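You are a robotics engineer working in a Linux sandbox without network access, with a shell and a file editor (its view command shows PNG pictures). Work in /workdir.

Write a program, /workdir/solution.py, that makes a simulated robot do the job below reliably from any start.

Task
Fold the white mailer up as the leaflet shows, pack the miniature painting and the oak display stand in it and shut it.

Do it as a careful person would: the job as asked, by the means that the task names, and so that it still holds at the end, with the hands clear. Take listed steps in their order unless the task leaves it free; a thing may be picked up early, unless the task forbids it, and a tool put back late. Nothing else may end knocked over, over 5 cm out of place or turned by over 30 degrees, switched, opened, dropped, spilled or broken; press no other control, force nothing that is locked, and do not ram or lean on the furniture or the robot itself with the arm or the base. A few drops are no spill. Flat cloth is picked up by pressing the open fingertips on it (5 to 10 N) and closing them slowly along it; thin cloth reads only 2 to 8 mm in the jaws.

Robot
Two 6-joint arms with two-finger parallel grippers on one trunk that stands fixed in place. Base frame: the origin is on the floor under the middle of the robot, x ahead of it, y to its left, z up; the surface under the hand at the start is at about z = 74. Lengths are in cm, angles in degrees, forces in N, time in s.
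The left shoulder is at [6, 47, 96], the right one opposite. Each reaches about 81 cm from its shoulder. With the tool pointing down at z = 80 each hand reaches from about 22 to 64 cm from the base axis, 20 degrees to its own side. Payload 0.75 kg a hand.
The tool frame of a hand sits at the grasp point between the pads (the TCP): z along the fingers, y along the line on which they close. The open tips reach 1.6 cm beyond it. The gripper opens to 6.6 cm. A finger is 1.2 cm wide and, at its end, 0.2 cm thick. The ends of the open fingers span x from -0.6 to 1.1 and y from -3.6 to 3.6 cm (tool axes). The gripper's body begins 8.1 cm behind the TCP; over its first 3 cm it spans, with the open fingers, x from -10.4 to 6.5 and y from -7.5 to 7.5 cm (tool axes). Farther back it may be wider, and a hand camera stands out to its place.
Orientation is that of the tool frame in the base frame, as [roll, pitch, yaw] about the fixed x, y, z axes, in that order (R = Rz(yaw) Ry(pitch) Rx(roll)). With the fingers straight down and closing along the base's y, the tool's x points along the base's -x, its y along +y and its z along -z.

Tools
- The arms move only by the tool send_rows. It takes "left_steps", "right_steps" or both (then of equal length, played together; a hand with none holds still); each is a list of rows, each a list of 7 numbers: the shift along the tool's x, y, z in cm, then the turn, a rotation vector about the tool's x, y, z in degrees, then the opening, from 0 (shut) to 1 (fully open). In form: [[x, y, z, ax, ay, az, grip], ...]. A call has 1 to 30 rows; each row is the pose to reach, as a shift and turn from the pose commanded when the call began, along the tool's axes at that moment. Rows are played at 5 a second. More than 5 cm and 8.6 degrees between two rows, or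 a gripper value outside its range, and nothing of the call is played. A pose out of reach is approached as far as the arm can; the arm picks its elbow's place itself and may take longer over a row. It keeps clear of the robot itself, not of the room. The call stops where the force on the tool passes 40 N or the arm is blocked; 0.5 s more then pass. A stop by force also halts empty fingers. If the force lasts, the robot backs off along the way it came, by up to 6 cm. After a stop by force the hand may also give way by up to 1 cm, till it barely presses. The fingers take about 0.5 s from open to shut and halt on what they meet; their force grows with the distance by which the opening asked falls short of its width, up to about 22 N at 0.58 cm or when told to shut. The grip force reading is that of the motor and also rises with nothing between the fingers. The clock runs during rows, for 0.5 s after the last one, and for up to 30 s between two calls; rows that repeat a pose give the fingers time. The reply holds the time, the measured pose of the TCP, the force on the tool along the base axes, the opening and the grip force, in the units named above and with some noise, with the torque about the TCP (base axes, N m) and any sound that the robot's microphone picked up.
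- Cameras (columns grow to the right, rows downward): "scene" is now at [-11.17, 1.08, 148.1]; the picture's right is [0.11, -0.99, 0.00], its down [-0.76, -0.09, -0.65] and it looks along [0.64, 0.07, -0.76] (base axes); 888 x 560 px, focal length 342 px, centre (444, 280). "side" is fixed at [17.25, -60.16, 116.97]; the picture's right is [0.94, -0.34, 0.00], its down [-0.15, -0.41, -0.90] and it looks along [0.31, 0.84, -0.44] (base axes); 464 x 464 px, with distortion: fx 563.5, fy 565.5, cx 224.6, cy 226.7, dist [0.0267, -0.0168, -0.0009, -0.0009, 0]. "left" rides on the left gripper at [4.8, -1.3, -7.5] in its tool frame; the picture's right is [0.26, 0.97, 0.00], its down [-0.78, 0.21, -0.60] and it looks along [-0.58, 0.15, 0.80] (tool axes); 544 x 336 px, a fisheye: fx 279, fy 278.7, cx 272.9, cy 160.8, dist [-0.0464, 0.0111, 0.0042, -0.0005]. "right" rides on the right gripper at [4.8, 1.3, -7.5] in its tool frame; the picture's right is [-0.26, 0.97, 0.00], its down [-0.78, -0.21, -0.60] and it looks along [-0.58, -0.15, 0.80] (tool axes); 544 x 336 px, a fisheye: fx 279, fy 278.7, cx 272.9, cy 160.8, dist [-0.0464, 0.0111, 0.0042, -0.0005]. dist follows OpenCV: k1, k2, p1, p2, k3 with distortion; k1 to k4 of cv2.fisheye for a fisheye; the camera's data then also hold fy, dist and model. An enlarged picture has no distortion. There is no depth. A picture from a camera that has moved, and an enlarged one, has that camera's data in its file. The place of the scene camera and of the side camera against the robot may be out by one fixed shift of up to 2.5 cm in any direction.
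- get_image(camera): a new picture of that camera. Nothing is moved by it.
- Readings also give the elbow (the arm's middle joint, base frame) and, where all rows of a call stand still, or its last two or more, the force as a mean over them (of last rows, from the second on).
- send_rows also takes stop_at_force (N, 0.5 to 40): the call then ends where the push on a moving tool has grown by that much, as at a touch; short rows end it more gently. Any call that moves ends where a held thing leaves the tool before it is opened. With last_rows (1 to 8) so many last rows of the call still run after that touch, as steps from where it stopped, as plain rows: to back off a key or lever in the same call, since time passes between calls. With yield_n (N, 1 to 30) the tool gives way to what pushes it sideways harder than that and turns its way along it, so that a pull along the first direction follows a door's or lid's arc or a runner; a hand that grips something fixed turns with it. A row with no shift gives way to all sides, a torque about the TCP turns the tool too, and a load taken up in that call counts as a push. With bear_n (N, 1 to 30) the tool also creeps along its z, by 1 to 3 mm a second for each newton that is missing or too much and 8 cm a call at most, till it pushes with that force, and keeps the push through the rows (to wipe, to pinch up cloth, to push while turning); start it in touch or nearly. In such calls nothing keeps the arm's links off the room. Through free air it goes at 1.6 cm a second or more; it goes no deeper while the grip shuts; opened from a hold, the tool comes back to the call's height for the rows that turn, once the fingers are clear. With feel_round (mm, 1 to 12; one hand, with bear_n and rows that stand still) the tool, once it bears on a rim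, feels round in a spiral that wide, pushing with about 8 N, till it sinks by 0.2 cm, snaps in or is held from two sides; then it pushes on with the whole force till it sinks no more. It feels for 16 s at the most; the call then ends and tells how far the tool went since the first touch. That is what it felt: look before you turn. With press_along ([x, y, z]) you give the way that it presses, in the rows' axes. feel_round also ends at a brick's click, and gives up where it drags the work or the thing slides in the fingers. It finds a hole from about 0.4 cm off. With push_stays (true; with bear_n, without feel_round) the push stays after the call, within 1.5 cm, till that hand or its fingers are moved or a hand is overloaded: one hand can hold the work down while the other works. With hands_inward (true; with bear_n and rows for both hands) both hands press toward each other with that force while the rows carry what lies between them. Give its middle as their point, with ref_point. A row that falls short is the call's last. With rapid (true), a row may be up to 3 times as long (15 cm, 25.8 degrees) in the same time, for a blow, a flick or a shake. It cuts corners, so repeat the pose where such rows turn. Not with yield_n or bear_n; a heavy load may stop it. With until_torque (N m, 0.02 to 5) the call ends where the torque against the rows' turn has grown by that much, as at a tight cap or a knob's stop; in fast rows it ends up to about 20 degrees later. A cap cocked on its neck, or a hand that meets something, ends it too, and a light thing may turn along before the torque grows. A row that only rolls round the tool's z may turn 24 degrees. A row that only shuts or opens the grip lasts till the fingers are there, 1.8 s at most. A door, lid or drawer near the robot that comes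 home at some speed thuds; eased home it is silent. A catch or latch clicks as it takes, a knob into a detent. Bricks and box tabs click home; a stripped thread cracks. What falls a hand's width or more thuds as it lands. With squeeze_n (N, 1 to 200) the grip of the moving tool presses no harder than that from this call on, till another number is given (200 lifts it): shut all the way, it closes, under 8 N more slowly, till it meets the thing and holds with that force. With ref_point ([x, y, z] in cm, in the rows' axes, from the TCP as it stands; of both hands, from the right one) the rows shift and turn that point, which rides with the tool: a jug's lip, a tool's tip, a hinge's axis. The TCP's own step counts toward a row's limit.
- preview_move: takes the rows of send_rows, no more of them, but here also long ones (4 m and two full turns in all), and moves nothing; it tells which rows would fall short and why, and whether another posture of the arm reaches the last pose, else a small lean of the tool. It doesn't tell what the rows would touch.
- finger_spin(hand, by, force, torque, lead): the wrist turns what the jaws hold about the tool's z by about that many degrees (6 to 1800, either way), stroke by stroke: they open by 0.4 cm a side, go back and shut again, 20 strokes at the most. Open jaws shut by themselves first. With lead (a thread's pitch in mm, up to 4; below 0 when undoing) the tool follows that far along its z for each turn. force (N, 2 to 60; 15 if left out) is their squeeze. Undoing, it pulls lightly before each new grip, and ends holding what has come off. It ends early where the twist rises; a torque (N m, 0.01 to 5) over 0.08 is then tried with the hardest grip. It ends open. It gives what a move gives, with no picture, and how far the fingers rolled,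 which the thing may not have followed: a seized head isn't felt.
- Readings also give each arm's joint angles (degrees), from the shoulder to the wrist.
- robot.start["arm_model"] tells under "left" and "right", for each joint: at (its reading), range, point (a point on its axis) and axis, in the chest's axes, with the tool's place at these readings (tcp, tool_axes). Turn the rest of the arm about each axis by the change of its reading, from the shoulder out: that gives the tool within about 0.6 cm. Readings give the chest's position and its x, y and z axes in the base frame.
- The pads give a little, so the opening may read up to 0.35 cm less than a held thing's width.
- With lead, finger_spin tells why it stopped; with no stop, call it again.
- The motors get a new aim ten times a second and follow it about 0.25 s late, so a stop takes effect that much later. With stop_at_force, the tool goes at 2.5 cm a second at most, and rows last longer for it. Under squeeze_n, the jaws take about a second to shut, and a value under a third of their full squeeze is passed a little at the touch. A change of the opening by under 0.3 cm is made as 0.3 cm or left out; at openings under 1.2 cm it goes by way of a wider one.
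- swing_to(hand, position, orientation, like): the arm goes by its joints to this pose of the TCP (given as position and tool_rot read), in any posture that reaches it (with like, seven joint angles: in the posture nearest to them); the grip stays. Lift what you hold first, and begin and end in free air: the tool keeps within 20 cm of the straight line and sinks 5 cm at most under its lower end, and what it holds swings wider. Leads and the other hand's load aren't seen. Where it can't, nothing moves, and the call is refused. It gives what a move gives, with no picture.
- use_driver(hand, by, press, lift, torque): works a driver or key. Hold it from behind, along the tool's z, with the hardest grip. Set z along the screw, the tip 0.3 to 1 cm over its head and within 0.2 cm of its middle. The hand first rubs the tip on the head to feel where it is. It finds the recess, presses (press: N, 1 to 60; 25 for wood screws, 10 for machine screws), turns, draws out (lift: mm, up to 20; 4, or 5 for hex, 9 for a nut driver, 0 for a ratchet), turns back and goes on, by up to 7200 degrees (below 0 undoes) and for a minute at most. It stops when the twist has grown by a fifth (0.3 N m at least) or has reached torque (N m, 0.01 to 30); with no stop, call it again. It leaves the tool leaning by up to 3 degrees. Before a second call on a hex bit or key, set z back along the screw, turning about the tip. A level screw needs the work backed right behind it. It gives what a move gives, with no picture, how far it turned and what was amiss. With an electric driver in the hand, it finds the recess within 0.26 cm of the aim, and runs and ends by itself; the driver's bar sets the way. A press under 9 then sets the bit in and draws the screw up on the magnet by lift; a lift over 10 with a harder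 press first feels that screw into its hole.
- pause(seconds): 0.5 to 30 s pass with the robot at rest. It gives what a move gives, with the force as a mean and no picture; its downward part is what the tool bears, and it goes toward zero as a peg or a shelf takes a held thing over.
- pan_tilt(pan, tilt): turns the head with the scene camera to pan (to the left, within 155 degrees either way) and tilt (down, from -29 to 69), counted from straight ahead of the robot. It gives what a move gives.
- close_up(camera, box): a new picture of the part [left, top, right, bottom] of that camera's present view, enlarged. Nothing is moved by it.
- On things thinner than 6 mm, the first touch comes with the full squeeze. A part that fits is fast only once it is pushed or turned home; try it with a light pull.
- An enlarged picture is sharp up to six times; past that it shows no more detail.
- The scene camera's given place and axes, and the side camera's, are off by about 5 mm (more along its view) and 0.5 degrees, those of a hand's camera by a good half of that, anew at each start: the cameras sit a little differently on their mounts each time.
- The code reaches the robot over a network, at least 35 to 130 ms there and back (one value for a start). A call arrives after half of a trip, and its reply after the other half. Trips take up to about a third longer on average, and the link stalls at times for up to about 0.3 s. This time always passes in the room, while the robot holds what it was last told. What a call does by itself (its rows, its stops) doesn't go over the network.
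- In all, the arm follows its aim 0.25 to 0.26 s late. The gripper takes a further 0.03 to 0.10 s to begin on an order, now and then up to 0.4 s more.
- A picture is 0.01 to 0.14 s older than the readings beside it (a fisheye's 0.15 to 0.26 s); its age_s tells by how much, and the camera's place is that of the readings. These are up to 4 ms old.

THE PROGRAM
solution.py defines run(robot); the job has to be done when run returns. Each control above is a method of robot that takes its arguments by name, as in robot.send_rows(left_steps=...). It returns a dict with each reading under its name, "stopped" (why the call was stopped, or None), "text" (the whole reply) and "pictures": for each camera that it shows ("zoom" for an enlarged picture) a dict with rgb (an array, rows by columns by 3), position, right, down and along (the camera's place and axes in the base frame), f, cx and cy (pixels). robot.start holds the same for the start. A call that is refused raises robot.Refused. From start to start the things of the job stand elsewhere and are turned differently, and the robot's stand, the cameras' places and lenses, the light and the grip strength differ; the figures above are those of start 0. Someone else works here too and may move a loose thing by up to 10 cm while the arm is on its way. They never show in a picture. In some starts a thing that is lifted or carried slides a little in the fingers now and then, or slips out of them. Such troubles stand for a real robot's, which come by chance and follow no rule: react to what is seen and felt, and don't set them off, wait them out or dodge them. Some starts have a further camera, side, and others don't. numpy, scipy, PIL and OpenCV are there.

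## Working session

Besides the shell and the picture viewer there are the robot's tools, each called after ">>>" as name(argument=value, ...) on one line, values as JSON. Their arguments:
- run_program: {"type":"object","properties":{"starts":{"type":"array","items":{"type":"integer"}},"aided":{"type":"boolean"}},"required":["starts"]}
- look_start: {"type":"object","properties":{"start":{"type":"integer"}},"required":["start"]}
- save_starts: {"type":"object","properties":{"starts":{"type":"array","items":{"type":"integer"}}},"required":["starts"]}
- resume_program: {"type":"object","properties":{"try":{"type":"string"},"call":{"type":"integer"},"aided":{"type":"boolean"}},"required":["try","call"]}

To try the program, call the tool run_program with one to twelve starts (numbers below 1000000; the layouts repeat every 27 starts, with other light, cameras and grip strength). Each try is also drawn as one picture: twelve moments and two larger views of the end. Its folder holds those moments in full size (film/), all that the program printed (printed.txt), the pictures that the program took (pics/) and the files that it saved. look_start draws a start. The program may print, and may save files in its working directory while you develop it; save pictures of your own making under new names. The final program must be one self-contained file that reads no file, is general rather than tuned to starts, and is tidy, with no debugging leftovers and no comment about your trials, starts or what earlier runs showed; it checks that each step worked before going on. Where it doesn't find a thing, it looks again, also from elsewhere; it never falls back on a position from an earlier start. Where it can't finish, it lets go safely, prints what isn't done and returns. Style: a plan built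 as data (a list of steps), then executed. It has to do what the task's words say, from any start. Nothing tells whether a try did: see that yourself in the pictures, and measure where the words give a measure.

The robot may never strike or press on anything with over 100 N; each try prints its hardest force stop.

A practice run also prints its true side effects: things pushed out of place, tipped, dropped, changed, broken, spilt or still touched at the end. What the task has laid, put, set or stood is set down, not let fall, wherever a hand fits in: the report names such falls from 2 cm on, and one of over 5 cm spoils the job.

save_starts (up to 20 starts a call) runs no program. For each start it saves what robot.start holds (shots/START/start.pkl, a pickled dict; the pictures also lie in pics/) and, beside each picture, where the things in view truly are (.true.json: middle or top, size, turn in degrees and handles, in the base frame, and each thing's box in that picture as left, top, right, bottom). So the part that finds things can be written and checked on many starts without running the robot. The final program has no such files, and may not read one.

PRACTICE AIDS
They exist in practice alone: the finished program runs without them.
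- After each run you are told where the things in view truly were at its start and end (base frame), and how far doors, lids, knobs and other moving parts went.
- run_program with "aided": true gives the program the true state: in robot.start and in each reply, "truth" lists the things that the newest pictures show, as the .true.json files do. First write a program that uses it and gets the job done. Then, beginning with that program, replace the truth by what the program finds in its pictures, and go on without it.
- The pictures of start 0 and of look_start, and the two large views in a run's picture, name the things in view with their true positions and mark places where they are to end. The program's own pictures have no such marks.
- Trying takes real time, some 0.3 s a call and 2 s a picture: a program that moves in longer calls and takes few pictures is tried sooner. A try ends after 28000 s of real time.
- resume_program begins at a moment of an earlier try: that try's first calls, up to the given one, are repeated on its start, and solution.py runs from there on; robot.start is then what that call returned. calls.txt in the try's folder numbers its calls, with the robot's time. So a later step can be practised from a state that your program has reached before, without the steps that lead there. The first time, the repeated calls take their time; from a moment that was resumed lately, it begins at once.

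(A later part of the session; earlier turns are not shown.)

```bash
cd /workdir && cat dev/fold.py
```

```text
# ---------------------------------------------------------------- folding
class Folder(Hands):
    def begin(self):
        """Finds the mailer, and learns each arm's errors by looking at it from several sides."""
        self.stow()
        self.call('pan_tilt', pan=8, tilt=52)
        self.scene = self.call('get_image', camera='scene')['pictures']['scene']
        for hand in HANDS:
            self.find_mount(hand)
        self.survey()
        for hand in HANDS:
            s, looks = SIDE[hand], 0
            self.swing(hand, self.away(hand))
            for ahead, forward, outward, spin in ((0, 0, 15, 0), (4, -35, 15, 50), (0, 30, 30, -50), (6, -15, 45, 0)):
                R = frame([-np.tan(np.radians(forward)), s*np.tan(np.radians(outward)), -1], rot('z', spin)@[-0.5, -s, 0])
                self.travel({hand: Aim(np.array([34+ahead, 9-s*11, TABLE+10]), R)})
                looks += self.look(hand)
            self.aside(hand)
            if looks < 2:
                raise Failed(f'the {hand} hand does not see the mailer')

    def straddle(self, hand, name, crease, out, length, x, goal):
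        """Lifts a flap off the table: one finger stands just inside its crease, the other grips its edge, and the hand rolls.

        It does so again till the flap has been at the goal."""
        arm, R, wide = self.arms[hand], frame(-UP, x), min(OPEN, length+0.8)
        side, axis = -int(np.sign(R[:, 1]@out)), np.cross(out, UP)

        def at(roll, z=THICK, gap=wide, **more):
            return self.aim(np.array([*crease, z])-0.35*out, turn(roll*axis)@R, gap, side, **more)

        def height(finger):
            return arm.now().tip(finger)[2]
        self.travel({hand: at(0, 7)})
        self.move({hand: at(0, 3)}, free=True)
        self.confirm(hand, {name: 5})
        self.land([hand], lambda _, z, push: at(3, z, push=push))
        self.move({hand: at(3, push=12)})
        drop = height(side)                                   # from the card to the table, as the two fingers feel it
        self.move({hand: at(-6, wide*sind(6), push=12)}, spin=3)
        drop = np.clip(drop-height(-side)-0.04, -0.2, 0.7)
        level = -np.degrees(drop/wide)
        for _ in range(5):
            angle = self.angle(name)
            grip, push, bite = 0.2+length*cosd(angle), 16 if angle < 15 else 8, 0.7 if angle < 15 else 1.5 if angle < 30 else 0.8
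            self.move({hand: at(level, push=push)}, spin=3)
            if angle < 15:
                level += np.degrees((height(side)-height(-side)-drop)/wide)
            self.move({hand: at(level, gap=grip, bite=bite, push=push)}, squeeze_n=10, hold=2)
            while angle >= 30 and grip > THICK and arm.squeeze < 6.5:
                grip = max(THICK, min(grip, arm.gap)-0.6)
                angle = np.degrees(np.arccos((grip-THICK)/length))
                self.move({hand: at(level, gap=grip, bite=bite, push=push)}, hold=1)
            roll = min(goal-angle, 52)+level
            self.move({hand: [at(roll*f, gap=max(grip-less, THICK), bite=more, push=push*ease)
                              for f, less, more, ease in ((0.3, 0.05, bite, 1), (0.6, 0.15, 1.5, 0.8), (1, 0.4, 1.5, 0.7))]}, spin=3)
            held, upright = arm.squeeze > 3, angle > 60
            self.wait(CREEP*upright)
            self.move({hand: [replace(at(0, push=3), R=arm.aim.R), at(level, push=3)]})
            self.state[name] = rest(angle+roll) if upright else 0.45*(angle+roll) if held else angle
            if not held or angle+roll > goal-11:
                break
        self.rise(hand, height=10)

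    def lift_side(self, hand):
        self.straddle(hand, f'{hand} inner', (SIDE[hand]*15.92, 0), SIDE[hand]*X, 5.48, Y, 53)

    def lift_wing(self):
        self.straddle('left', 'left wing', (-8.18, 17.6), -X, 4.92, Y, 40)

    def lift_front(self):
        self.straddle('left', 'front', (6, -HINGE), -Y, WALL, -X, 116)

    def fold_front(self, angle=141):
        def grip(front, gap=THICK, out=0., push=0.):
            return self.across('front', (6.5, -HINGE-2), (0, 1), -X, gap, out, push, front=front)
        above = self.aim([6.5, -HINGE-2, 8], frame(-UP, -X))
        self.travel({'left': above})
        self.confirm('left', {'front': 5})
        start = max(self.angle('front'), 63)
        self.move({'left': [above.shifted(-6*UP), grip(start, 3.)]}, free=True)
        self.pinch('left', grip(start))
        self.move({'left': [grip(front, push=5) for front in span(start, angle)]}, spin=3)
        self.wait(CREEP)
        self.move({'left': [grip(front, push=3) for front in span(angle, 84)]})
        self.state['front'] = 82
        self.move({'left': grip(84, 2.5)}, hold=1)
        self.move({'left': grip(84, 2.5, 9)})

    def raise_back(self, angle=100):
        """One finger slides in under the lifted wing, and raises the lid and with it the back wall."""
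        def fork(twist, back, up):
            return frame([1, -back, -up], rot('x', twist)@-Y)

        def under(x, z, push=0.):
            return self.aim([x, 14.8, z], fork(0, 0, 0.65), OPEN, side, push)

        def arc(start, end):
            keys = [(back, (-7.7, 14.6), fork(*tool)) for back, *tool in ((18, 5, 0, 0.65), (40, 30, 0.1, 0.6), (65, 55, 0.15, 0.5), (100, 80, 0.05, 0.45))]
            return self.arc('back', keys, start, end, gap=OPEN, side=side)
        side, start = -int(np.sign(fork(0, 0, 0.65)[2, 1])), self.angle('back')
        self.hold('right', (3, -1.6), pose(1, 0, -15, 90), 18, OPEN)
        self.travel({'left': under(-15, 5)})
        if start < 15:
            self.land(['left'], lambda _, z, push: under(-15, z, push), 0)
            self.track('left', [under(*at) for at in ((-15, 0.9), (-14, 0.7), (-12.3, 0.45), (-10.5, 0.35), (-8.9, 0.35), (-8.6, 1.5), (-7.9, 2.2))])
        else:
            self.move({'left': self.beside(arc(start-10, angle)[0], [-8, 0, 1], [0, 0, 0])})
        self.move({'left': arc(max(20, start-10), angle)}, step=1.)
        self.firm('left')
        self.wait(CREEP)
        self.state['back'] = rest(angle+4)
        self.move({'left': arc(angle, 45)+self.beside(arc(angle, 45)[-1], [-9, 0.5, 4])})
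        self.rise(*HANDS)

    def fold_back(self, angle=143):
        """The lid is taken from the side and swung over the floor; the other hand holds the floor till the lid needs its room."""
        def grip(back, gap=THICK, out=0.):
            lid = self.angle('lid') if gap > THICK else np.interp(back, [85, 112], [0, -7])
            return self.across('lid', (-6.8, 15.3), (cosd(33), -sind(33)), Y, gap, out, np.interp(back, [85, 105], [0, 3]), back=back, lid=lid)
        self.hold('right', (1, -1.2), pose(1, 3, -21, 90))
        start = self.angle('back')
        self.travel({'left': grip(start, 5.5, 9)})
        self.move({'left': grip(start, 5.5)}, free=True)
        self.pinch('left', grip(start))
        self.move({'left': [grip(back) for back in span(start, 112)]})
        self.move({'right': self.beside(self.arms['right'].aim.eased(), [0, 0, 0], [0.5, -2.5, 7.5], [22, -5, 11])}, step=3.)
        self.move({'left': [grip(back) for back in span(112, angle)]})
        self.wait(CREEP)
        self.move({'left': [grip(back) for back in span(angle, 83)]})
        self.state.update(back=82, lid=0)
        self.move({'left': grip(83, 5.5)}, hold=1)
        self.move({'left': grip(83, 5.5, 9)})

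    def fold_ears(self, hand, angle=140):
        s = SIDE[hand]
        self.steady(OTHER[hand])
        for end, e, tools in (('back', 1, [(50, -13, -88), (43, -22, -90), (47, -28, -100)]), ('front', -1, [(42, 0, 0), (45, -7, 0), (45, -8, 0)])):
            name, keys = f'{hand} {end} ear', [(a, (s*13., e*8.3), pose(s, *tool)) for a, tool in zip((0, 70, 140), tools)]
            if self.angle(name) > 76:
                continue
            path = self.arc(name, keys, self.angle(name)-3, angle)
            high, *near = self.beside(path[0], [s*6, e*1.5, 8], [s*4, e*1.5, 3], [0, e*1.2, 0])
            self.travel({hand: high})
            self.move({hand: near}, free=True)
            self.move({hand: path}, step=1.)
            self.firm(hand)
            self.wait(CREEP)
            self.state[name] = rest(angle)
            path = self.arc(name, keys, angle, rest(angle)-12)
            self.move({hand: path}, step=1.5)
            self.move({hand: self.beside(path[-1], [s*2, 0, 1], [s*6, 0, 7])})
        self.rise(*HANDS)

    def brace(self, hand):
        """Holds both walls upright: the hand's camera block bears on the front wall, and the fingers pull the back ear down."""
        s, y = SIDE[hand], -5.72

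        def at(y, tilt, gap, up=0., push=0.):
            R = pose(s, 0, -tilt, -90)
            return self.aim([s*(8.99+0.3*(gap > THICK)), y, 5.7+up]-R@BLOCK, R, gap, push=push, bite=1.5*(gap <= THICK))
        clear = -HINGE-1.3-WALL*cosd(self.angle('front'))
        for again in range(3):
            self.steady(OTHER[hand])
            if not again:
                self.travel({hand: [at(clear, 52, 3.6, 6), at(clear, 52, 3.6)]})
            self.move({hand: [self.arms[hand].aim.eased(gap=3.6, bite=0.), at(y, 52, 3.6)]}, step=0.6)
            self.pinch(hand, at(y, 52, THICK), 9)
            self.move({hand: at(y, 45, THICK, push=9)}, step=0.3, spin=2)
            self.pinch(hand, self.arms[hand].aim)
            self.rise(OTHER[hand])
            self.aside(OTHER[hand])
            if not self.measure(WALLS):
                raise Failed('the mailer is not where it was')
            if min(map(self.angle, WALLS)) > 86:
                return
            y += np.clip(89-self.angle('front'), 0, 5)/12
        if min(map(self.angle, WALLS)) < 84:
            raise Failed('the front and back walls do not stand upright')

    def unbrace(self, hand):
        aim = self.arms[hand].aim.eased()
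        self.move({hand: [aim, aim.eased(gap=3., bite=0.)]}, hold=2)
        self.move({hand: self.beside(self.arms[hand].aim, [0, -2.3, 0.5], [0, -2.6, 8])})

    def raise_side(self, hand):
        """The lower finger of the open hand goes in under the inner wall, and lifts the whole side against the ears."""
        s, R = SIDE[hand], pose(SIDE[hand], 47, -10, -90)
        side = -int(np.sign(R[2, 1]))

        def under(x, z):
            return self.aim([s*x, -1.8, z], R, OPEN, side)

        def lift(start, end):
            return [self.against(f'{hand} inner', 31, (s*17.92, -1.8), R, OPEN, side, **{f'{hand} outer': outer, f'{hand} top': 5})
                    for outer in span(start, end)]
        self.travel({hand: under(24, 6)})
        self.move({hand: under(22.6, 0.9)}, free=True)
        self.move({hand: [under(17.6, 0.9), *lift(8, 88)]}, step=1.)
        self.wait(3)
        self.state.update({f'{hand} outer': 43, f'{hand} top': 1, f'{hand} inner': 24})
        path = lift(88, 25)
        self.move({hand: [*path, path[-1].shifted(-7*path[-1].R[:, 2])]})
        self.aside(hand)

    def side_path(self, hand, shapes, y):
        """Aims for a fingertip on the inner wall. A shape holds the three creases' angles, the hand's lean, the tip's distance from the inner
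        crease, its push inward and down, and the room that the other finger leaves behind the outer wall."""
        s, aims = SIDE[hand], []
        for i in np.arange(0, len(shapes)-0.9, 1/3):
            outer, top, inner, tilt, reach, inward, down, spare = (np.interp(i, range(len(shapes)), v) for v in shapes.T)
            R, creases = pose(s, tilt, np.interp(tilt, [8, 30], [-24, -10]), -90), {f'{hand} outer': outer, f'{hand} top': top}
            aim = self.against(f'{hand} inner', inner, (s*(15.92+reach), y), R, side=int(np.sign(-s*R[0, 1])), **creases)
            axes, origin = placed({**self.state, **creases})[f'{hand} outer']
            behind = np.max(aim.side*(aim.at-origin-np.array([[s*15.22, 0, -THICK/2], [s*13, 0, -THICK/2]])@axes.T)@aim.R[:, 1])
            aims.append(replace(aim, gap=float(np.clip(behind+spare, 3*(outer < 89 and spare > 0.5), OPEN)), push=self.axes@[-s*inward, 0, -down]))
        return aims

    def roll_side(self, hand):
        """One finger rolls the inner wall over the ears and down; the jaws then squeeze it till its tabs drop into the slots."""
        s, arm, clicks = SIDE[hand], self.arms[hand], self.clicks

        def grip(gap, z, **more):
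            return self.aim([s*8.97, -1.2, z], pose(s, 0, -23, -90), gap, **more)
        shapes = np.array([(0, 0, 0, 52, 1.5, 0, 0, 1), (65, 4, 28, 42, 1.5, 1, 0, 1), (90, 5, 30, 32, 1.5, 2, 1, 1),
                           (91, 15, 52, 26, 1.5, 7, 4, 1), (91, 45, 55, 20, 1.8, 6, 6, 0.8), (91, 72, 58, 14, 2.4, 3, 6, 0.5),
                           (90, 88, 58, 8, 3.5, 0, 4, 0.3), (90, 92, 62, 2, 5., 0, 2, 0.2)])
        shapes[:, :3] = np.maximum(shapes[:, :3], [self.angle(f'{hand} {part}')-less for part, less in (('outer', 4), ('top', 0), ('inner', 0))])
        if self.angle(f'{hand} top') > 15:                    # the inner wall lies too flat to be pushed inward: the other finger has to do it
            shapes[1:4, 7] = 0.1
        path = self.side_path(hand, shapes, -1.2)
        self.travel({hand: self.beside(path[0], [s*5, 0, 5], [s*2, 0, 0.5])})
        for parts in ((path[:13], path[13:16], path[16:19], path[19:]), (path[18:19], path[19:])):
            for part in parts:
                self.move({hand: part}, step=1., squeeze_n=12)
            for z in (1.5, 1.7, 1.9, 2.2):
                self.grip(hand, grip(0.9, z, bite=1.), 22)
                if arm.gap < 1.05:
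                    break
            for push in (9, 13, 16, 19):
                if self.clicks == clicks:
                    self.move({hand: grip(0.9, z-0.4, bite=1., push=push)}, hold=1)
                    self.wait(2)
            self.move({hand: [arm.aim.eased(), grip(2.5, 1.5)]}, hold=1)
            if self.clicks > clicks:
                break
        self.state.update(zip(family(f'{hand} outer'), LOCKED), **{f'{hand} {end} ear': 90 for end in WALLS})
        wide = self.beside(grip(OPEN, 1.5), [s*0.5, -1.3, 3])[0]
        self.move({hand: [wide, *self.beside(wide.shifted(-7*wide.R[:, 2]), [s*1.5, 0, 0])]})

    def lock_side(self, hand):
        holder = OTHER[hand]
        hold, free = (self.hold_box, self.free_box) if self.locked(holder) else (self.brace, self.unbrace)
        hold(holder)
        for _ in range(3):
            if self.measure([f'{hand} outer']) and self.angle(f'{hand} outer') > 26:
                break
            self.raise_side(hand)
        else:
            raise Failed(f'the {hand} side does not stay up')
        self.roll_side(hand)
        free(holder)

    def fold_tuck(self, angle=110):
        """The tuck flap is only bent, not held, so that its spring will keep the lid shut."""
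        def grip(tuck, gap=THICK, out=0.):
            return self.across('tuck', (5.6, 25.6), (-cosd(10), -sind(10)), Y, gap, out, tuck=tuck)
        self.hold_box('left')
        start, end = self.angle('tuck'), 0.45*angle
        self.travel({'right': grip(start, 4., 6)})
        self.move({'right': grip(start, 4.)}, free=True)
        self.pinch('right', grip(start))
        self.move({'right': [grip(tuck) for tuck in (*span(start, angle), angle, angle, *span(angle, end))]})
        self.state['tuck'] = end
        self.move({'right': grip(end, 3.)}, hold=1)
        self.move({'right': grip(end, 3., 7)})
        self.free_box('left')

    def bend_wing(self, hand, angle=120):
        s, name = SIDE[hand], f'{hand} wing'

        def grip(wing, gap=THICK, out=0.):
            return self.across(name, (s*10.9, 17.9), (-s*cosd(24), -sind(24)), -Y, gap, out, **{name: wing})
        away, near = self.away(hand), grip(self.angle(name), 4.)
        high = replace(near, at=away.at+(HAND+TIP[2])*(near.R-away.R)[:, 2])
        self.aside(*HANDS)
        self.swing(hand, high, flipped=True)
        self.press_side(OTHER[hand], -1)
        start = self.angle(name)
        self.move({hand: grip(start, 4., 6)}, step=3., free=True)
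        self.move({hand: grip(start, 4.)}, free=True)
        self.pinch(hand, grip(start))
        self.move({hand: [grip(wing) for wing in span(start, angle)]})
        self.wait(CREEP)
        self.state[name] = rest(angle)
        self.move({hand: [grip(wing) for wing in span(angle, rest(angle))]})
        self.move({hand: grip(rest(angle), 3.)}, hold=1)
        self.move({hand: [grip(rest(angle), 3., 6), high]}, step=3., spin=7.5)
        self.leave(OTHER[hand])
        self.aside(OTHER[hand])
        self.swing(hand, away)

    def fold_wings(self, angle=160):
        """Each hand squeezes a wing onto the lid, with one fingertip on the wing and the other behind the lid."""
        def squeeze(hand, wing, off=0.):
            R, (axes, origin) = pose(SIDE[hand], 62, 0, 180), placed(self.state)['lid']
            aim = self.against(f'{hand} wing', wing, (SIDE[hand]*12.1, 17.6), R, side=-int(np.sign(R[1, 1])), off=off)
            return replace(aim, gap=float(np.clip((aim.at-origin)@axes[:, 2]+THICK/2+np.interp(wing, [100, 135], [0.8, 0]), 0, OPEN)))
        start = min(map(self.angle, WINGS))
        self.travel({hand: squeeze(hand, start, 5) for hand in HANDS})
        self.move({hand: squeeze(hand, start, 1) for hand in HANDS}, free=True)
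        for a, b in ((start, max(start, 90)), (max(start, 90), 130), (130, angle)):
            self.move({hand: [squeeze(hand, wing) for wing in span(a, b, 7)] for hand in HANDS}, step=1., squeeze_n=22)
        self.wait(CREEP)
        ways = {}
        for hand, arm in self.arms.items():
            behind = replace(arm.aim, at=arm.aim.tip(-arm.aim.side), side=-arm.aim.side, gap=OPEN-0.6)
            ways[hand] = [behind, *self.beside(replace(behind, gap=OPEN), [0, 0.6, 0], [0, 0.6, 0], [SIDE[hand]*10, 0.6, 2])]
        self.move(ways)
        self.state.update(dict.fromkeys(WINGS, rest(angle)))

    def cup(self, lid, tuck):
        """The left hand with one finger on the lid and the other on the tuck flap."""
        panels, spots = placed({**self.state, 'lid': lid, 'tuck': tuck}), {'lid': (-1.5, 19.5), 'tuck': (-1.5, 25.3)}
        ends = {name: panels[name][1]+panels[name][0]@[*spot, 0] for name, spot in spots.items()}
        for _ in range(3):
            across = unit((ends['tuck']-ends['lid'])@self.axes*[0, 1, 1])
            R = frame(cosd(58)*np.cross(X, across)+sind(58)*X, X)
            side = int(np.sign(R[:, 1]@across))
            on_lid = self.against('lid', lid, spots['lid'], R, side=-side, tuck=tuck)
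            ends = {'lid': on_lid.at, 'tuck': self.against('tuck', tuck, spots['tuck'], R, side=side, lid=lid).at}
        return replace(on_lid, gap=np.linalg.norm(ends['tuck']-ends['lid']))

    def shut(self):
        """The tuck flap is steered in behind the front wall; then its finger rolls away, and the other presses the lid home."""
        self.press_side('right', 1)
        path = [self.cup(*shape) for shape in ((12, 80), (21, 90), (30, 100), (38, 108), (45, 116), (52, 118), (58, 120), (63, 119), (67, 117), (70, 115))]
        self.travel({'left': self.beside(path[0], [-3, 5, 5])})
        for part in (path[:1], path[1:3], path[3:5], path[5:7], path[7:8], path[8:]):
            self.move({'left': part}, step=1.)
        for lid, f, gap, force in ((72, 0.45, 4.1, 2), (74, 0.85, 5., 2), (77, 1, OPEN, 2), (85, 1, OPEN, 2), (91, 1, OPEN, 3), (91, 1, OPEN, 10)):
            R = blend(self.axes.T@path[-1].R, pose(-1, 50, -8, 180), f)
            self.move({'left': self.against('lid', lid, (-1.5, 19.5), R, gap, path[-1].side, force=force)}, step=0.7)
        self.wait(CREEP)
        self.state.update(lid=90, tuck=90)
        self.rise('left')
        self.leave('right')
```

```bash
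cd /workdir && cat dev/hands.py
```

```text
# ---------------------------------------------------------------- moves that several steps share
HINGE, WALL = 5.65, 5.9
SPRING = 0.015                                                # N cm per degree, for each cm of a crease
CREEP = 15                                                    # seconds till a held crease has given all that it will
LENGTH = {name: np.ptp(CREASES[name], axis=0).max()+1 for name in CREASES}
WALLS, WINGS = ('front', 'back'), ('left wing', 'right wing')


def rest(angle):
    """Where a crease springs back to after it was held at this angle."""
    return 0.73*(angle-25)


def span(start, end, step=6):
    return np.linspace(start, end, int(abs(end-start)/step)+2)


class Hands(Eyes):
    """Places and tool axes are given here in the mailer's frame."""

    def aim(self, at, R, gap=OPEN, side=0, push=0., bite=0.):
        return Aim(self.origin+self.axes@np.array(at, float), self.axes@R, gap, side, -push*UP, bite)

    def beside(self, aim, *shifts):
        return [aim.shifted(self.axes@np.array(shift, float)) for shift in shifts]

    def against(self, name, angle, spot, R, gap=0., side=0, off=0., force=0., **creases):
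        """The aim that puts a finger on a panel's outer face, with its tip over spot, when the panel is folded to angle."""
        axes, origin = placed({**self.state, name: angle, **creases})[name]
        aim = Aim(origin+axes@[*spot, 0], self.axes@R, gap, side, force*axes[:, 2])
        points = (aim.outline()-origin)@axes
        return aim.shifted(-axes[:, 2]*(np.max(points[over(name, points), 2], initial=0)+THICK/2+off))

    def arc(self, name, keys, start, end, **more):
        """Aims that push a panel from one angle to another. keys has, for some angles, the spot to push on and the tool's axes."""
        aims, (_, crease, out, _) = [], PANELS[name]
        for angle in span(start, end):
            at = np.interp(angle, [key[0] for key in keys], range(len(keys)))
            i = min(int(at), len(keys)-2)
            (_, a, A), (_, b, B) = keys[i:i+2]
            spot = np.array(a)+(at-i)*(np.array(b)-a)
            force = SPRING*LENGTH[name]*np.clip(min(angle-self.angle(name), angle/2), 0, None)/((spot-crease)@out)
            aims.append(self.against(name, angle, spot, blend(A, B, at-i), force=force, **more))
        return aims

    def across(self, name, spot, along, x, gap, out=0., push=0., **creases):
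        """The aim that has a panel between the jaws, which point along a direction in it; out draws them back."""
        axes, origin = placed({**self.state, **creases})[name]
        R = axes@frame([*along, 0], x)
        return Aim(origin+axes@[*spot, 0]-out*R[:, 2], R, gap, 0, -push*UP, 1.5*(gap <= THICK))

    def pinch(self, hand, aim, squeeze=22):
        self.grip(hand, aim, squeeze)
        if not aim.gap-0.35 < self.arms[hand].gap < aim.gap+0.5 or self.arms[hand].gap < 0.12:
            raise Failed(f'the {hand} hand did not get hold of the card')

    def rise(self, *hands, height=14.):
        aims = {hand: self.arms[hand].aim.eased() for hand in hands}
        self.move({hand: [aim, aim.shifted(max(TABLE+height-aim.at[2], 0)*UP)] for hand, aim in aims.items()}, step=3.)

    def away(self, hand):
        return Aim(np.array([36, 2-29*SIDE[hand], TABLE+19]), frame([0, 0.3*SIDE[hand], -1], [-1, -SIDE[hand], 0]))

    def aside(self, *hands):
        ways = {hand: self.away(hand) for hand in hands if np.linalg.norm(self.arms[hand].miss(self.away(hand))) > 3}
        if ways:
            self.travel(ways)

    def stow(self):
        """Clears the scene camera's view of the whole table."""
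        for hand in HANDS:
            self.swing(hand, Aim(np.array([30, -42*SIDE[hand], TABLE+30]), frame(-UP, -X)))

    def withdraw(self, hand):
        """Takes a hand away from wherever it is: it lets go, backs out, rises and leaves to its side."""
        s, now = SIDE[hand], self.arms[hand].now()
        if self.state and now.at[2] < TABLE+25 and np.linalg.norm(now.at-self.away(hand).at) > 3:
            loose = replace(now, gap=min(now.gap+1.5, OPEN)*(now.gap > 0.12))
            self.move({hand: loose}, hold=2)
            out = loose.shifted(-7*now.R[:, 2]+0.5*UP, gap=OPEN if 0.12 < now.gap < 2 else loose.gap)
            high = out.shifted(max(TABLE+12-out.at[2], 0)*UP)
            clear = self.beside(high, [s*max(21-s*(high.at-self.origin)@self.axes[:, 0], 0), 0, 4])[0]
            for aim in (out, high, clear):
                if self.arms[hand].cramp(aim) < 2:
                    self.move({hand: aim})
        self.swing(hand, self.away(hand))

    def survey(self, creases=()):
        """Measures the mailer. If it isn't where it was left, it is sought with the hands out of view, and then by their cameras."""
        for camera in (None, 'scene', *HANDS):
            if camera == 'scene':
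                self.stow()
            elif camera:
                self.swing(camera, self.away(camera))
            if camera:
                self.search_mailer(camera)
            if self.state and self.measure(creases):
                return
        raise Failed('the mailer cannot be found')

    def land(self, hands, at, height=THICK):
        """Sets fingers down lightly, and learns their height from the touch. at(hand, z, push) gives the aims."""
        self.move({hand: at(hand, height+1, 0) for hand in hands}, free=True)
        self.move({hand: [at(hand, height, 0), at(hand, height, 4)] for hand in hands}, step=0.4)
        for hand in hands:
            self.touched(hand, height)

    def hold(self, hand, spot, R, push=15., gap=0.):
        """Presses the mailer's floor down with the fingertips."""
        def at(_, z, push):
            return self.aim([*spot, z], R, gap, push=push)
        self.travel({hand: at(hand, 9, 0)})
        self.confirm(hand)
        self.land([hand], at)
        self.move({hand: at(hand, THICK, push)})

    def steady(self, hand):
        self.hold(hand, (SIDE[hand]*3.6, -2.2), pose(SIDE[hand], 17, -3, 180), 12)

    def box_grip(self, hand, gap, z=3.6, **more):
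        return self.aim([SIDE[hand]*8.97, -2.4, z], pose(SIDE[hand], 0, -20, 90), gap, **more)

    def hold_box(self, hand):
        """Holds the mailer by a finished side wall."""
        self.travel({hand: self.box_grip(hand, 3.5, 10)})
        self.confirm(hand)
        self.move({hand: self.box_grip(hand, 3.5)}, free=True)
        self.pinch(hand, self.box_grip(hand, 1., bite=1.5))
        self.move({hand: self.box_grip(hand, 1., bite=1.5, push=8)})

    def free_box(self, hand):
        self.move({hand: [self.box_grip(hand, 1., bite=1.5), self.box_grip(hand, 3.5)]}, hold=2)
        self.move({hand: self.box_grip(hand, 3.5, 10)})

    def press_side(self, hand, y):
        """Holds the mailer down by the top of a side wall."""
        s = SIDE[hand]

        def at(x, z, push=0.):
            return self.aim([s*x, y, z], pose(s, 45, 0, -90), 0, push=push)
        self.travel({hand: at(15, 10)})
        self.confirm(hand, {'lid': 3, 'tuck': 8, **dict.fromkeys(WINGS, 5)})
        self.move({hand: [at(11, 7.5), at(9.05, 7)]}, free=True)
        self.move({hand: [at(9.05, 6.3), at(9.05, 6.3, 12)]}, step=0.5)
        if self.arms[hand].now().at[2] < TABLE+5.6:
            raise Failed(f'the {hand} hand slid off the wall')

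    def leave(self, hand):
        aim = self.arms[hand].aim.eased()
        self.move({hand: self.beside(aim, [0, 0, 0], [0, 0, 0.5], [SIDE[hand]*7, 0, 4])})

    def locked(self, side):
        return self.angle(f'{side} outer') > 80

    def place(self, station):
        """Slides the mailer to where both hands can do the next step."""
        goal = dict(zip(PLACE, station))
        for _ in range(3):
            there = all(abs(goal[k]-self.state[k]) < room for k, room in zip(PLACE, (0.9, 2, 5)))
            holders = [side for side in HANDS if self.locked(side)]
            if there or not holders and any(self.angle(f'{side} outer') > 10 for side in HANDS):
                return
            if holders:
                self.shove(holders[-1], goal)
            else:
                self.drag(goal)
            self.aside(*HANDS)
            self.survey()

    def shove(self, hand, goal):
        self.hold_box(hand)
        self.state.update(goal)
        self.move({hand: self.box_grip(hand, 1., bite=1.5, push=3)}, step=0.8, spin=3)
        self.free_box(hand)

    def drag(self, goal):
        """Slides the blank under the shut fingers of both hands, or of one where the other cannot reach it."""
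        standing = self.angle('front') > 20
        spots = [(13, -2), (12.5, 0), (12.5, -3), (12.5, 3), (11.5, 8.5), (11.5, -8.5)][:1 if self.angle('back') > 66 else 2 if standing else None]

        def choose(hand, spots, goal):
            s, ends = SIDE[hand], [placed(state)['floor'] for state in (self.state, goal)]
            leans = [(12, 0)] if standing else product((12, 25), (0, -15, 15))
            return min(((0.01*abs(y)+self.arms[hand].cramp(*(Aim(p+R@[s*x, y, 0], R@tool) for R, p in ends)), (s*x, y), tool)
                        for (x, y), tool in product(spots, [pose(s, *lean, 0) for lean in leans])), key=lambda way: way[0])
        ways = {hand: choose(hand, spots, goal) for hand in HANDS}
        if max(way[0] for way in ways.values()) > 3:
            goal = {**goal, 'yaw': self.state['yaw']}
            ways = dict([min(((hand, choose(hand, [(0, 0)], goal)) for hand in HANDS), key=lambda way: way[1][0])])

        def at(hand, z, push):
            return self.aim([*ways[hand][1], z], ways[hand][2], 0, push=push)
        self.travel({hand: at(hand, 9, 0) for hand in ways})
        self.confirm(min(ways))
        self.land(ways, at)
        self.move({hand: at(hand, THICK, 7) for hand in ways})
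        self.state.update(goal)
        self.move({hand: at(hand, THICK, 7) for hand in ways}, step=0.8, spin=3)
        misses = {hand: np.clip(self.arms[hand].miss(self.arms[hand].aim), -1.5, 1.5)*[1, 1, 0] for hand in ways}
        self.move({hand: self.arms[hand].aim.shifted(miss) for hand, miss in misses.items()}, step=0.5)
        self.move({hand: at(hand, THICK, 0) for hand in ways})
        self.rise(*ways, height=8)
```

```bash
cd /workdir && cat dev/plan.py
```

```text
# ---------------------------------------------------------------- packing
LOW_GRIP = 0.45                                               # height of the fingertips beside a thing that is taken


class Job(Folder):
    load = None                                               # the thing in a hand

    def find(self, thing):
        """Where a thing lies. It is sought with the hands aside, then with them out of view, then by its hand's camera."""
        state = self.spot(thing, 'scene')
        if not state:
            self.stow()
            state = self.spot(thing, 'scene')
        for x in (34, 46, 54):
            if not state:
                self.swing(thing.hand, Aim(np.array([x, thing.parking[1], TABLE+20]), frame([0.3, 0, -1], -X)))
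                state = self.spot(thing, thing.hand)
        if not state:
            raise Failed(f'the {thing.name} cannot be found')
        self.aside(*HANDS)
        return state

    def over_thing(self, state, grip, out=0., up=0., **more):
        """The aim for taking a thing, drawn back by out and raised by up; grip gives the tool's axes in the thing's frame."""
        R = rot('z', state['yaw'])@grip
        return Aim(np.array([state['x'], state['y'], TABLE+LOW_GRIP+up])-out*R[:, 2], R, **more)

    def take(self, thing, state, grip):
        hand, arm, width = thing.hand, self.arms[thing.hand], thing.size[1]
        self.travel({hand: self.over_thing(state, grip, 8, 3)})
        for out in (8, 4):
            self.move({hand: self.over_thing(state, grip, out)}, free=True)
            seen = self.spot(thing, hand, state)
            if not seen or np.hypot(seen['x']-state['x'], seen['y']-state['y']) > 2.5:
                raise Failed(f'the {thing.name} is not where it was')
            state.update(seen, yaw=(seen['yaw']-state['yaw']+90) % 180-90+state['yaw'])
        self.move({hand: self.over_thing(state, grip, 2.2)}, free=True)
        self.move({hand: self.over_thing(state, grip)}, step=0.7)
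        if arm.miss(arm.aim)[2] < -0.7:
            raise Failed(f'a finger came down on the {thing.name}')
        self.grip(hand, self.over_thing(state, grip, gap=width, bite=1.5), 16)
        self.load = thing
        self.check_grip()

    def check_grip(self):
        thing = self.load
        if abs(self.arms[thing.hand].gap-thing.size[1]+0.1) > 0.45:
            self.load = None
            raise Failed(f'the {thing.name} is not in the hand')

    def let_go(self, gap):
        hand, self.load = self.load.hand, None
        self.move({hand: self.arms[hand].aim.eased(gap=gap, bite=0.)}, hold=2)
        self.move({hand: self.arms[hand].aim.shifted(3*UP)}, step=1.)
        self.rise(hand, height=12)

    def set_down(self):
        """Puts what is held on the table, beside the mailer."""
        hand = self.load.hand
        aim = self.arms[hand].aim.eased()
        x = SIDE[hand]*(aim.at-self.origin)@self.axes[:, 0]
        if x < 20 and self.angle('front') > 20:
            self.rise(hand, height=9)
            self.move({hand: self.beside(self.arms[hand].aim, [SIDE[hand]*(20-x), -2, 0])})
        aim = self.arms[hand].aim
        self.move({hand: aim.shifted((TABLE+LOW_GRIP-aim.at[2])*UP)}, step=1.)
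        self.let_go(OPEN)

    def packing_grip(self, thing, state):
        """The grip that will lay a thing in the mailer from front to back, and how cramped it is where the thing lies."""
        grips = [rot('z', turned)@pose(SIDE[thing.hand], 0, -15, 90) for turned in (90, -90)]
        cramps = [self.arms[thing.hand].cramp(*(self.over_thing(state, grip, out) for out in (9, 0))) for grip in grips]
        return grips[np.argmin(cramps)], min(cramps)

    def park(self, thing):
        """Moves a thing, just above the table, to where the folding leaves it alone and it is easy to take."""
        hand, state = thing.hand, self.find(thing)
        inmost = np.min(-SIDE[hand]*(np.concatenate(thing.faces(state))[:, 1]-thing.parking[1]))
        if inmost > -2 and self.packing_grip(thing, state)[1] < 0.3:
            return

        def carry(grip, turned):
            ends = [[state[k] for k in PLACE], [*thing.parking, state['yaw']+turned]]
            return [self.over_thing(dict(zip(PLACE, at)), grip, 0, 1.5, gap=thing.size[1], bite=1.5) for at in np.linspace(*ends, 12)]

        def cost(way):
            along, across, spin, turned = way
            cramp = self.arms[hand].cramp(*carry(pose(1, along, across, spin), turned))
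            return cramp+abs(along)/300+abs(across)/40+abs(turned)/1000
        ways = product((0, 15, -15, 30, -30, 40, -40), (0, 10, -10), (0, 180), (-state['yaw'] % 180, -state['yaw'] % 180-180))
        *lean, turned = min(ways, key=cost)
        self.take(thing, state, pose(1, *lean))
        self.rise(hand, height=LOW_GRIP+1.5)
        path = carry(pose(1, *lean), turned)
        self.move({hand: path}, free=True)
        self.check_grip()
        self.move({hand: path[-1].shifted(-1.5*UP)}, step=0.5)
        self.let_go(OPEN)

    def in_box(self, state):
        x, y, _ = (np.array([state['x'], state['y'], TABLE])-self.origin)@self.axes
        return abs(x) < 7.5 and abs(y) < 4

    def pack(self, thing):
        hand, s, state = thing.hand, SIDE[thing.hand], self.find(thing)
        if self.in_box(state):
            return
        if self.packing_grip(thing, state)[1] > 1:
            self.park(thing)
            self.aside(hand)
            state = self.find(thing)
        self.take(thing, state, self.packing_grip(thing, state)[0])

        def at(x, y, z):
            return self.aim([x, y, z], pose(s, 0, -15, 90), thing.size[1], bite=1.5)
        x, y = thing.seat
        self.rise(hand, height=3)
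        self.check_grip()
        self.travel({hand: at(s*21, -4, 4)})
        self.check_grip()
        self.move({hand: [at(s*18, -4, 8.5), at(s*13, -3, 9)]}, step=3., free=True)
        self.confirm(hand)
        self.move({hand: at(x, -2, 8.5)}, free=True)
        y -= self.slide(thing)
        self.move({hand: at(x, y, 7.5)}, step=1., free=True)
        self.check_grip()
        self.move({hand: at(x, y, LOW_GRIP+THICK)}, step=0.7)
        if self.arms[hand].miss(self.arms[hand].aim)[2] < -1.3:
            raise Failed(f'the {thing.name} does not go down into the mailer')
        self.let_go(thing.size[1]+0.6)
        self.aside(hand)
        self.survey()
        if not self.in_box(self.find(thing)):
            raise Failed(f'the {thing.name} is not in the mailer')

    def slide(self, thing):
        """How far a thing that is held over the mailer sits toward the lid in the jaws."""
        view, tip = self.view(thing.hand, self.picture(thing.hand))[0], self.arms[thing.hand].now().at
        state = dict(zip('xyz', tip+(thing.size[2]/2-LOW_GRIP)*UP), yaw=self.state['yaw']+90)
        state = thing.fit(view, state, dict(x=0.3, y=0.3, z=0.2, yaw=1, pitch=4))
        return (thing.pose(state)[0]-tip)@self.axes[:, 1]

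    def retreat(self):
        """Sets down what is held and takes the hands away, the one that moved last first."""
        for hand in self.order[::-1]:
            for _ in range(3):
                try:
                    if self.load and self.load.hand == hand:
                        self.set_down()
                    self.withdraw(hand)
                    break
                except Failed as trouble:
                    print(f'Taking the {hand} hand away: {trouble}')


# ---------------------------------------------------------------- the plan
@dataclass
class Step:
    what: str
    do: Callable
    args: tuple = ()
    station: tuple = None                                     # x, y and yaw that the mailer needs for it
    goal: dict = field(default_factory=dict)                  # the least angles at which creases have to stay after it
    also: tuple = ()                                          # other creases that it may move


PAINTING = Thing('miniature painting', (10, 5, 1.8), 0., 'left', (42, 49), (-2.6, 0.6))
STAND = Thing('oak display stand', (7, 4.2, 1.7), -0.48, 'right', (48, -25.5), (3.2, 0.8))
NEAR, TURNED, MIDDLE = (33, 1, -90), (33, 9, -65), (37.5, 4, -90)
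TRIES = 4
PLAN = [
    Step('find the mailer', Job.begin),
    Step('move the stand clear of the folding', Job.park, (STAND,)),
    Step('move the painting clear of the folding', Job.park, (PAINTING,)),
    Step('lift the left side off the table', Job.lift_side, ('left',), NEAR, {'left inner': 15}),
    Step('lift the right side off the table', Job.lift_side, ('right',), NEAR, {'right inner': 15}),
    Step('lift the left wing off the table', Job.lift_wing, (), TURNED, {'left wing': 5}),
    Step('raise the front wall', Job.lift_front, (), TURNED, {'front': 52}),
    Step('fold the front wall up', Job.fold_front, (), TURNED, {'front': 72}),
    Step('raise the back wall', Job.raise_back, (), TURNED, {'back': 48}),
    Step('fold the back wall up', Job.fold_back, (), MIDDLE, {'back': 76}, ('front',)),
    Step('fold the right ears in', Job.fold_ears, ('right',), MIDDLE, {'right back ear': 75, 'right front ear': 75}, WALLS),
    Step('fold the left ears in', Job.fold_ears, ('left',), MIDDLE, {'left back ear': 75, 'left front ear': 75}, WALLS),
    Step('fold and lock the left side', Job.lock_side, ('left',), MIDDLE, {'left outer': 82}, WALLS),
    Step('fold and lock the right side', Job.lock_side, ('right',), MIDDLE, {'right outer': 82}, WALLS),
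    Step('pack the painting', Job.pack, (PAINTING,), MIDDLE),
    Step('pack the stand', Job.pack, (STAND,), MIDDLE),
    Step('fold the tuck flap', Job.fold_tuck, (), MIDDLE, {'tuck': 35}, ('lid',)),
    Step('bend the right wing', Job.bend_wing, ('right',), MIDDLE, {'right wing': 58}, ('lid',)),
    Step('bend the left wing', Job.bend_wing, ('left',), MIDDLE, {'left wing': 58}, ('lid',)),
    Step('fold the wings in', Job.fold_wings, (), MIDDLE, dict.fromkeys(WINGS, 88), ('lid', 'tuck')),
    Step('shut the lid', Job.shut, (), MIDDLE, {'lid': 86})]


def carry_out(job, step):
    """Does a step, and does it again till it is seen to have worked. Tells whether it has."""
    creases = [name for name in PANELS if name in (*step.also, *step.goal)]

    def short():
        return [f'the {name} is at {job.angle(name):.0f} degrees' for name, least in step.goal.items() if job.angle(name) < least]
    for attempt in range(TRIES):
        try:
            if attempt and job.scene:
                job.survey(creases)
            if short() or not step.goal:
                job.anchor()
                if step.station:
                    job.place(step.station)
                step.do(job, *step.args)
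                job.aside(*HANDS)
                job.survey(creases)
            if short():
                raise Failed(', '.join(short()))
            return True
        except Failed as trouble:
            print(f'Try {attempt+1} to {step.what}: {trouble}')
            job.retreat()
    return False


def run(robot):
    job = Job(robot)
    for i, step in enumerate(PLAN):
        if not carry_out(job, step):
            print('Not done:', '; '.join(left.what for left in PLAN[i:]))
            return
    print('The mailer is folded, packed and shut.')
```

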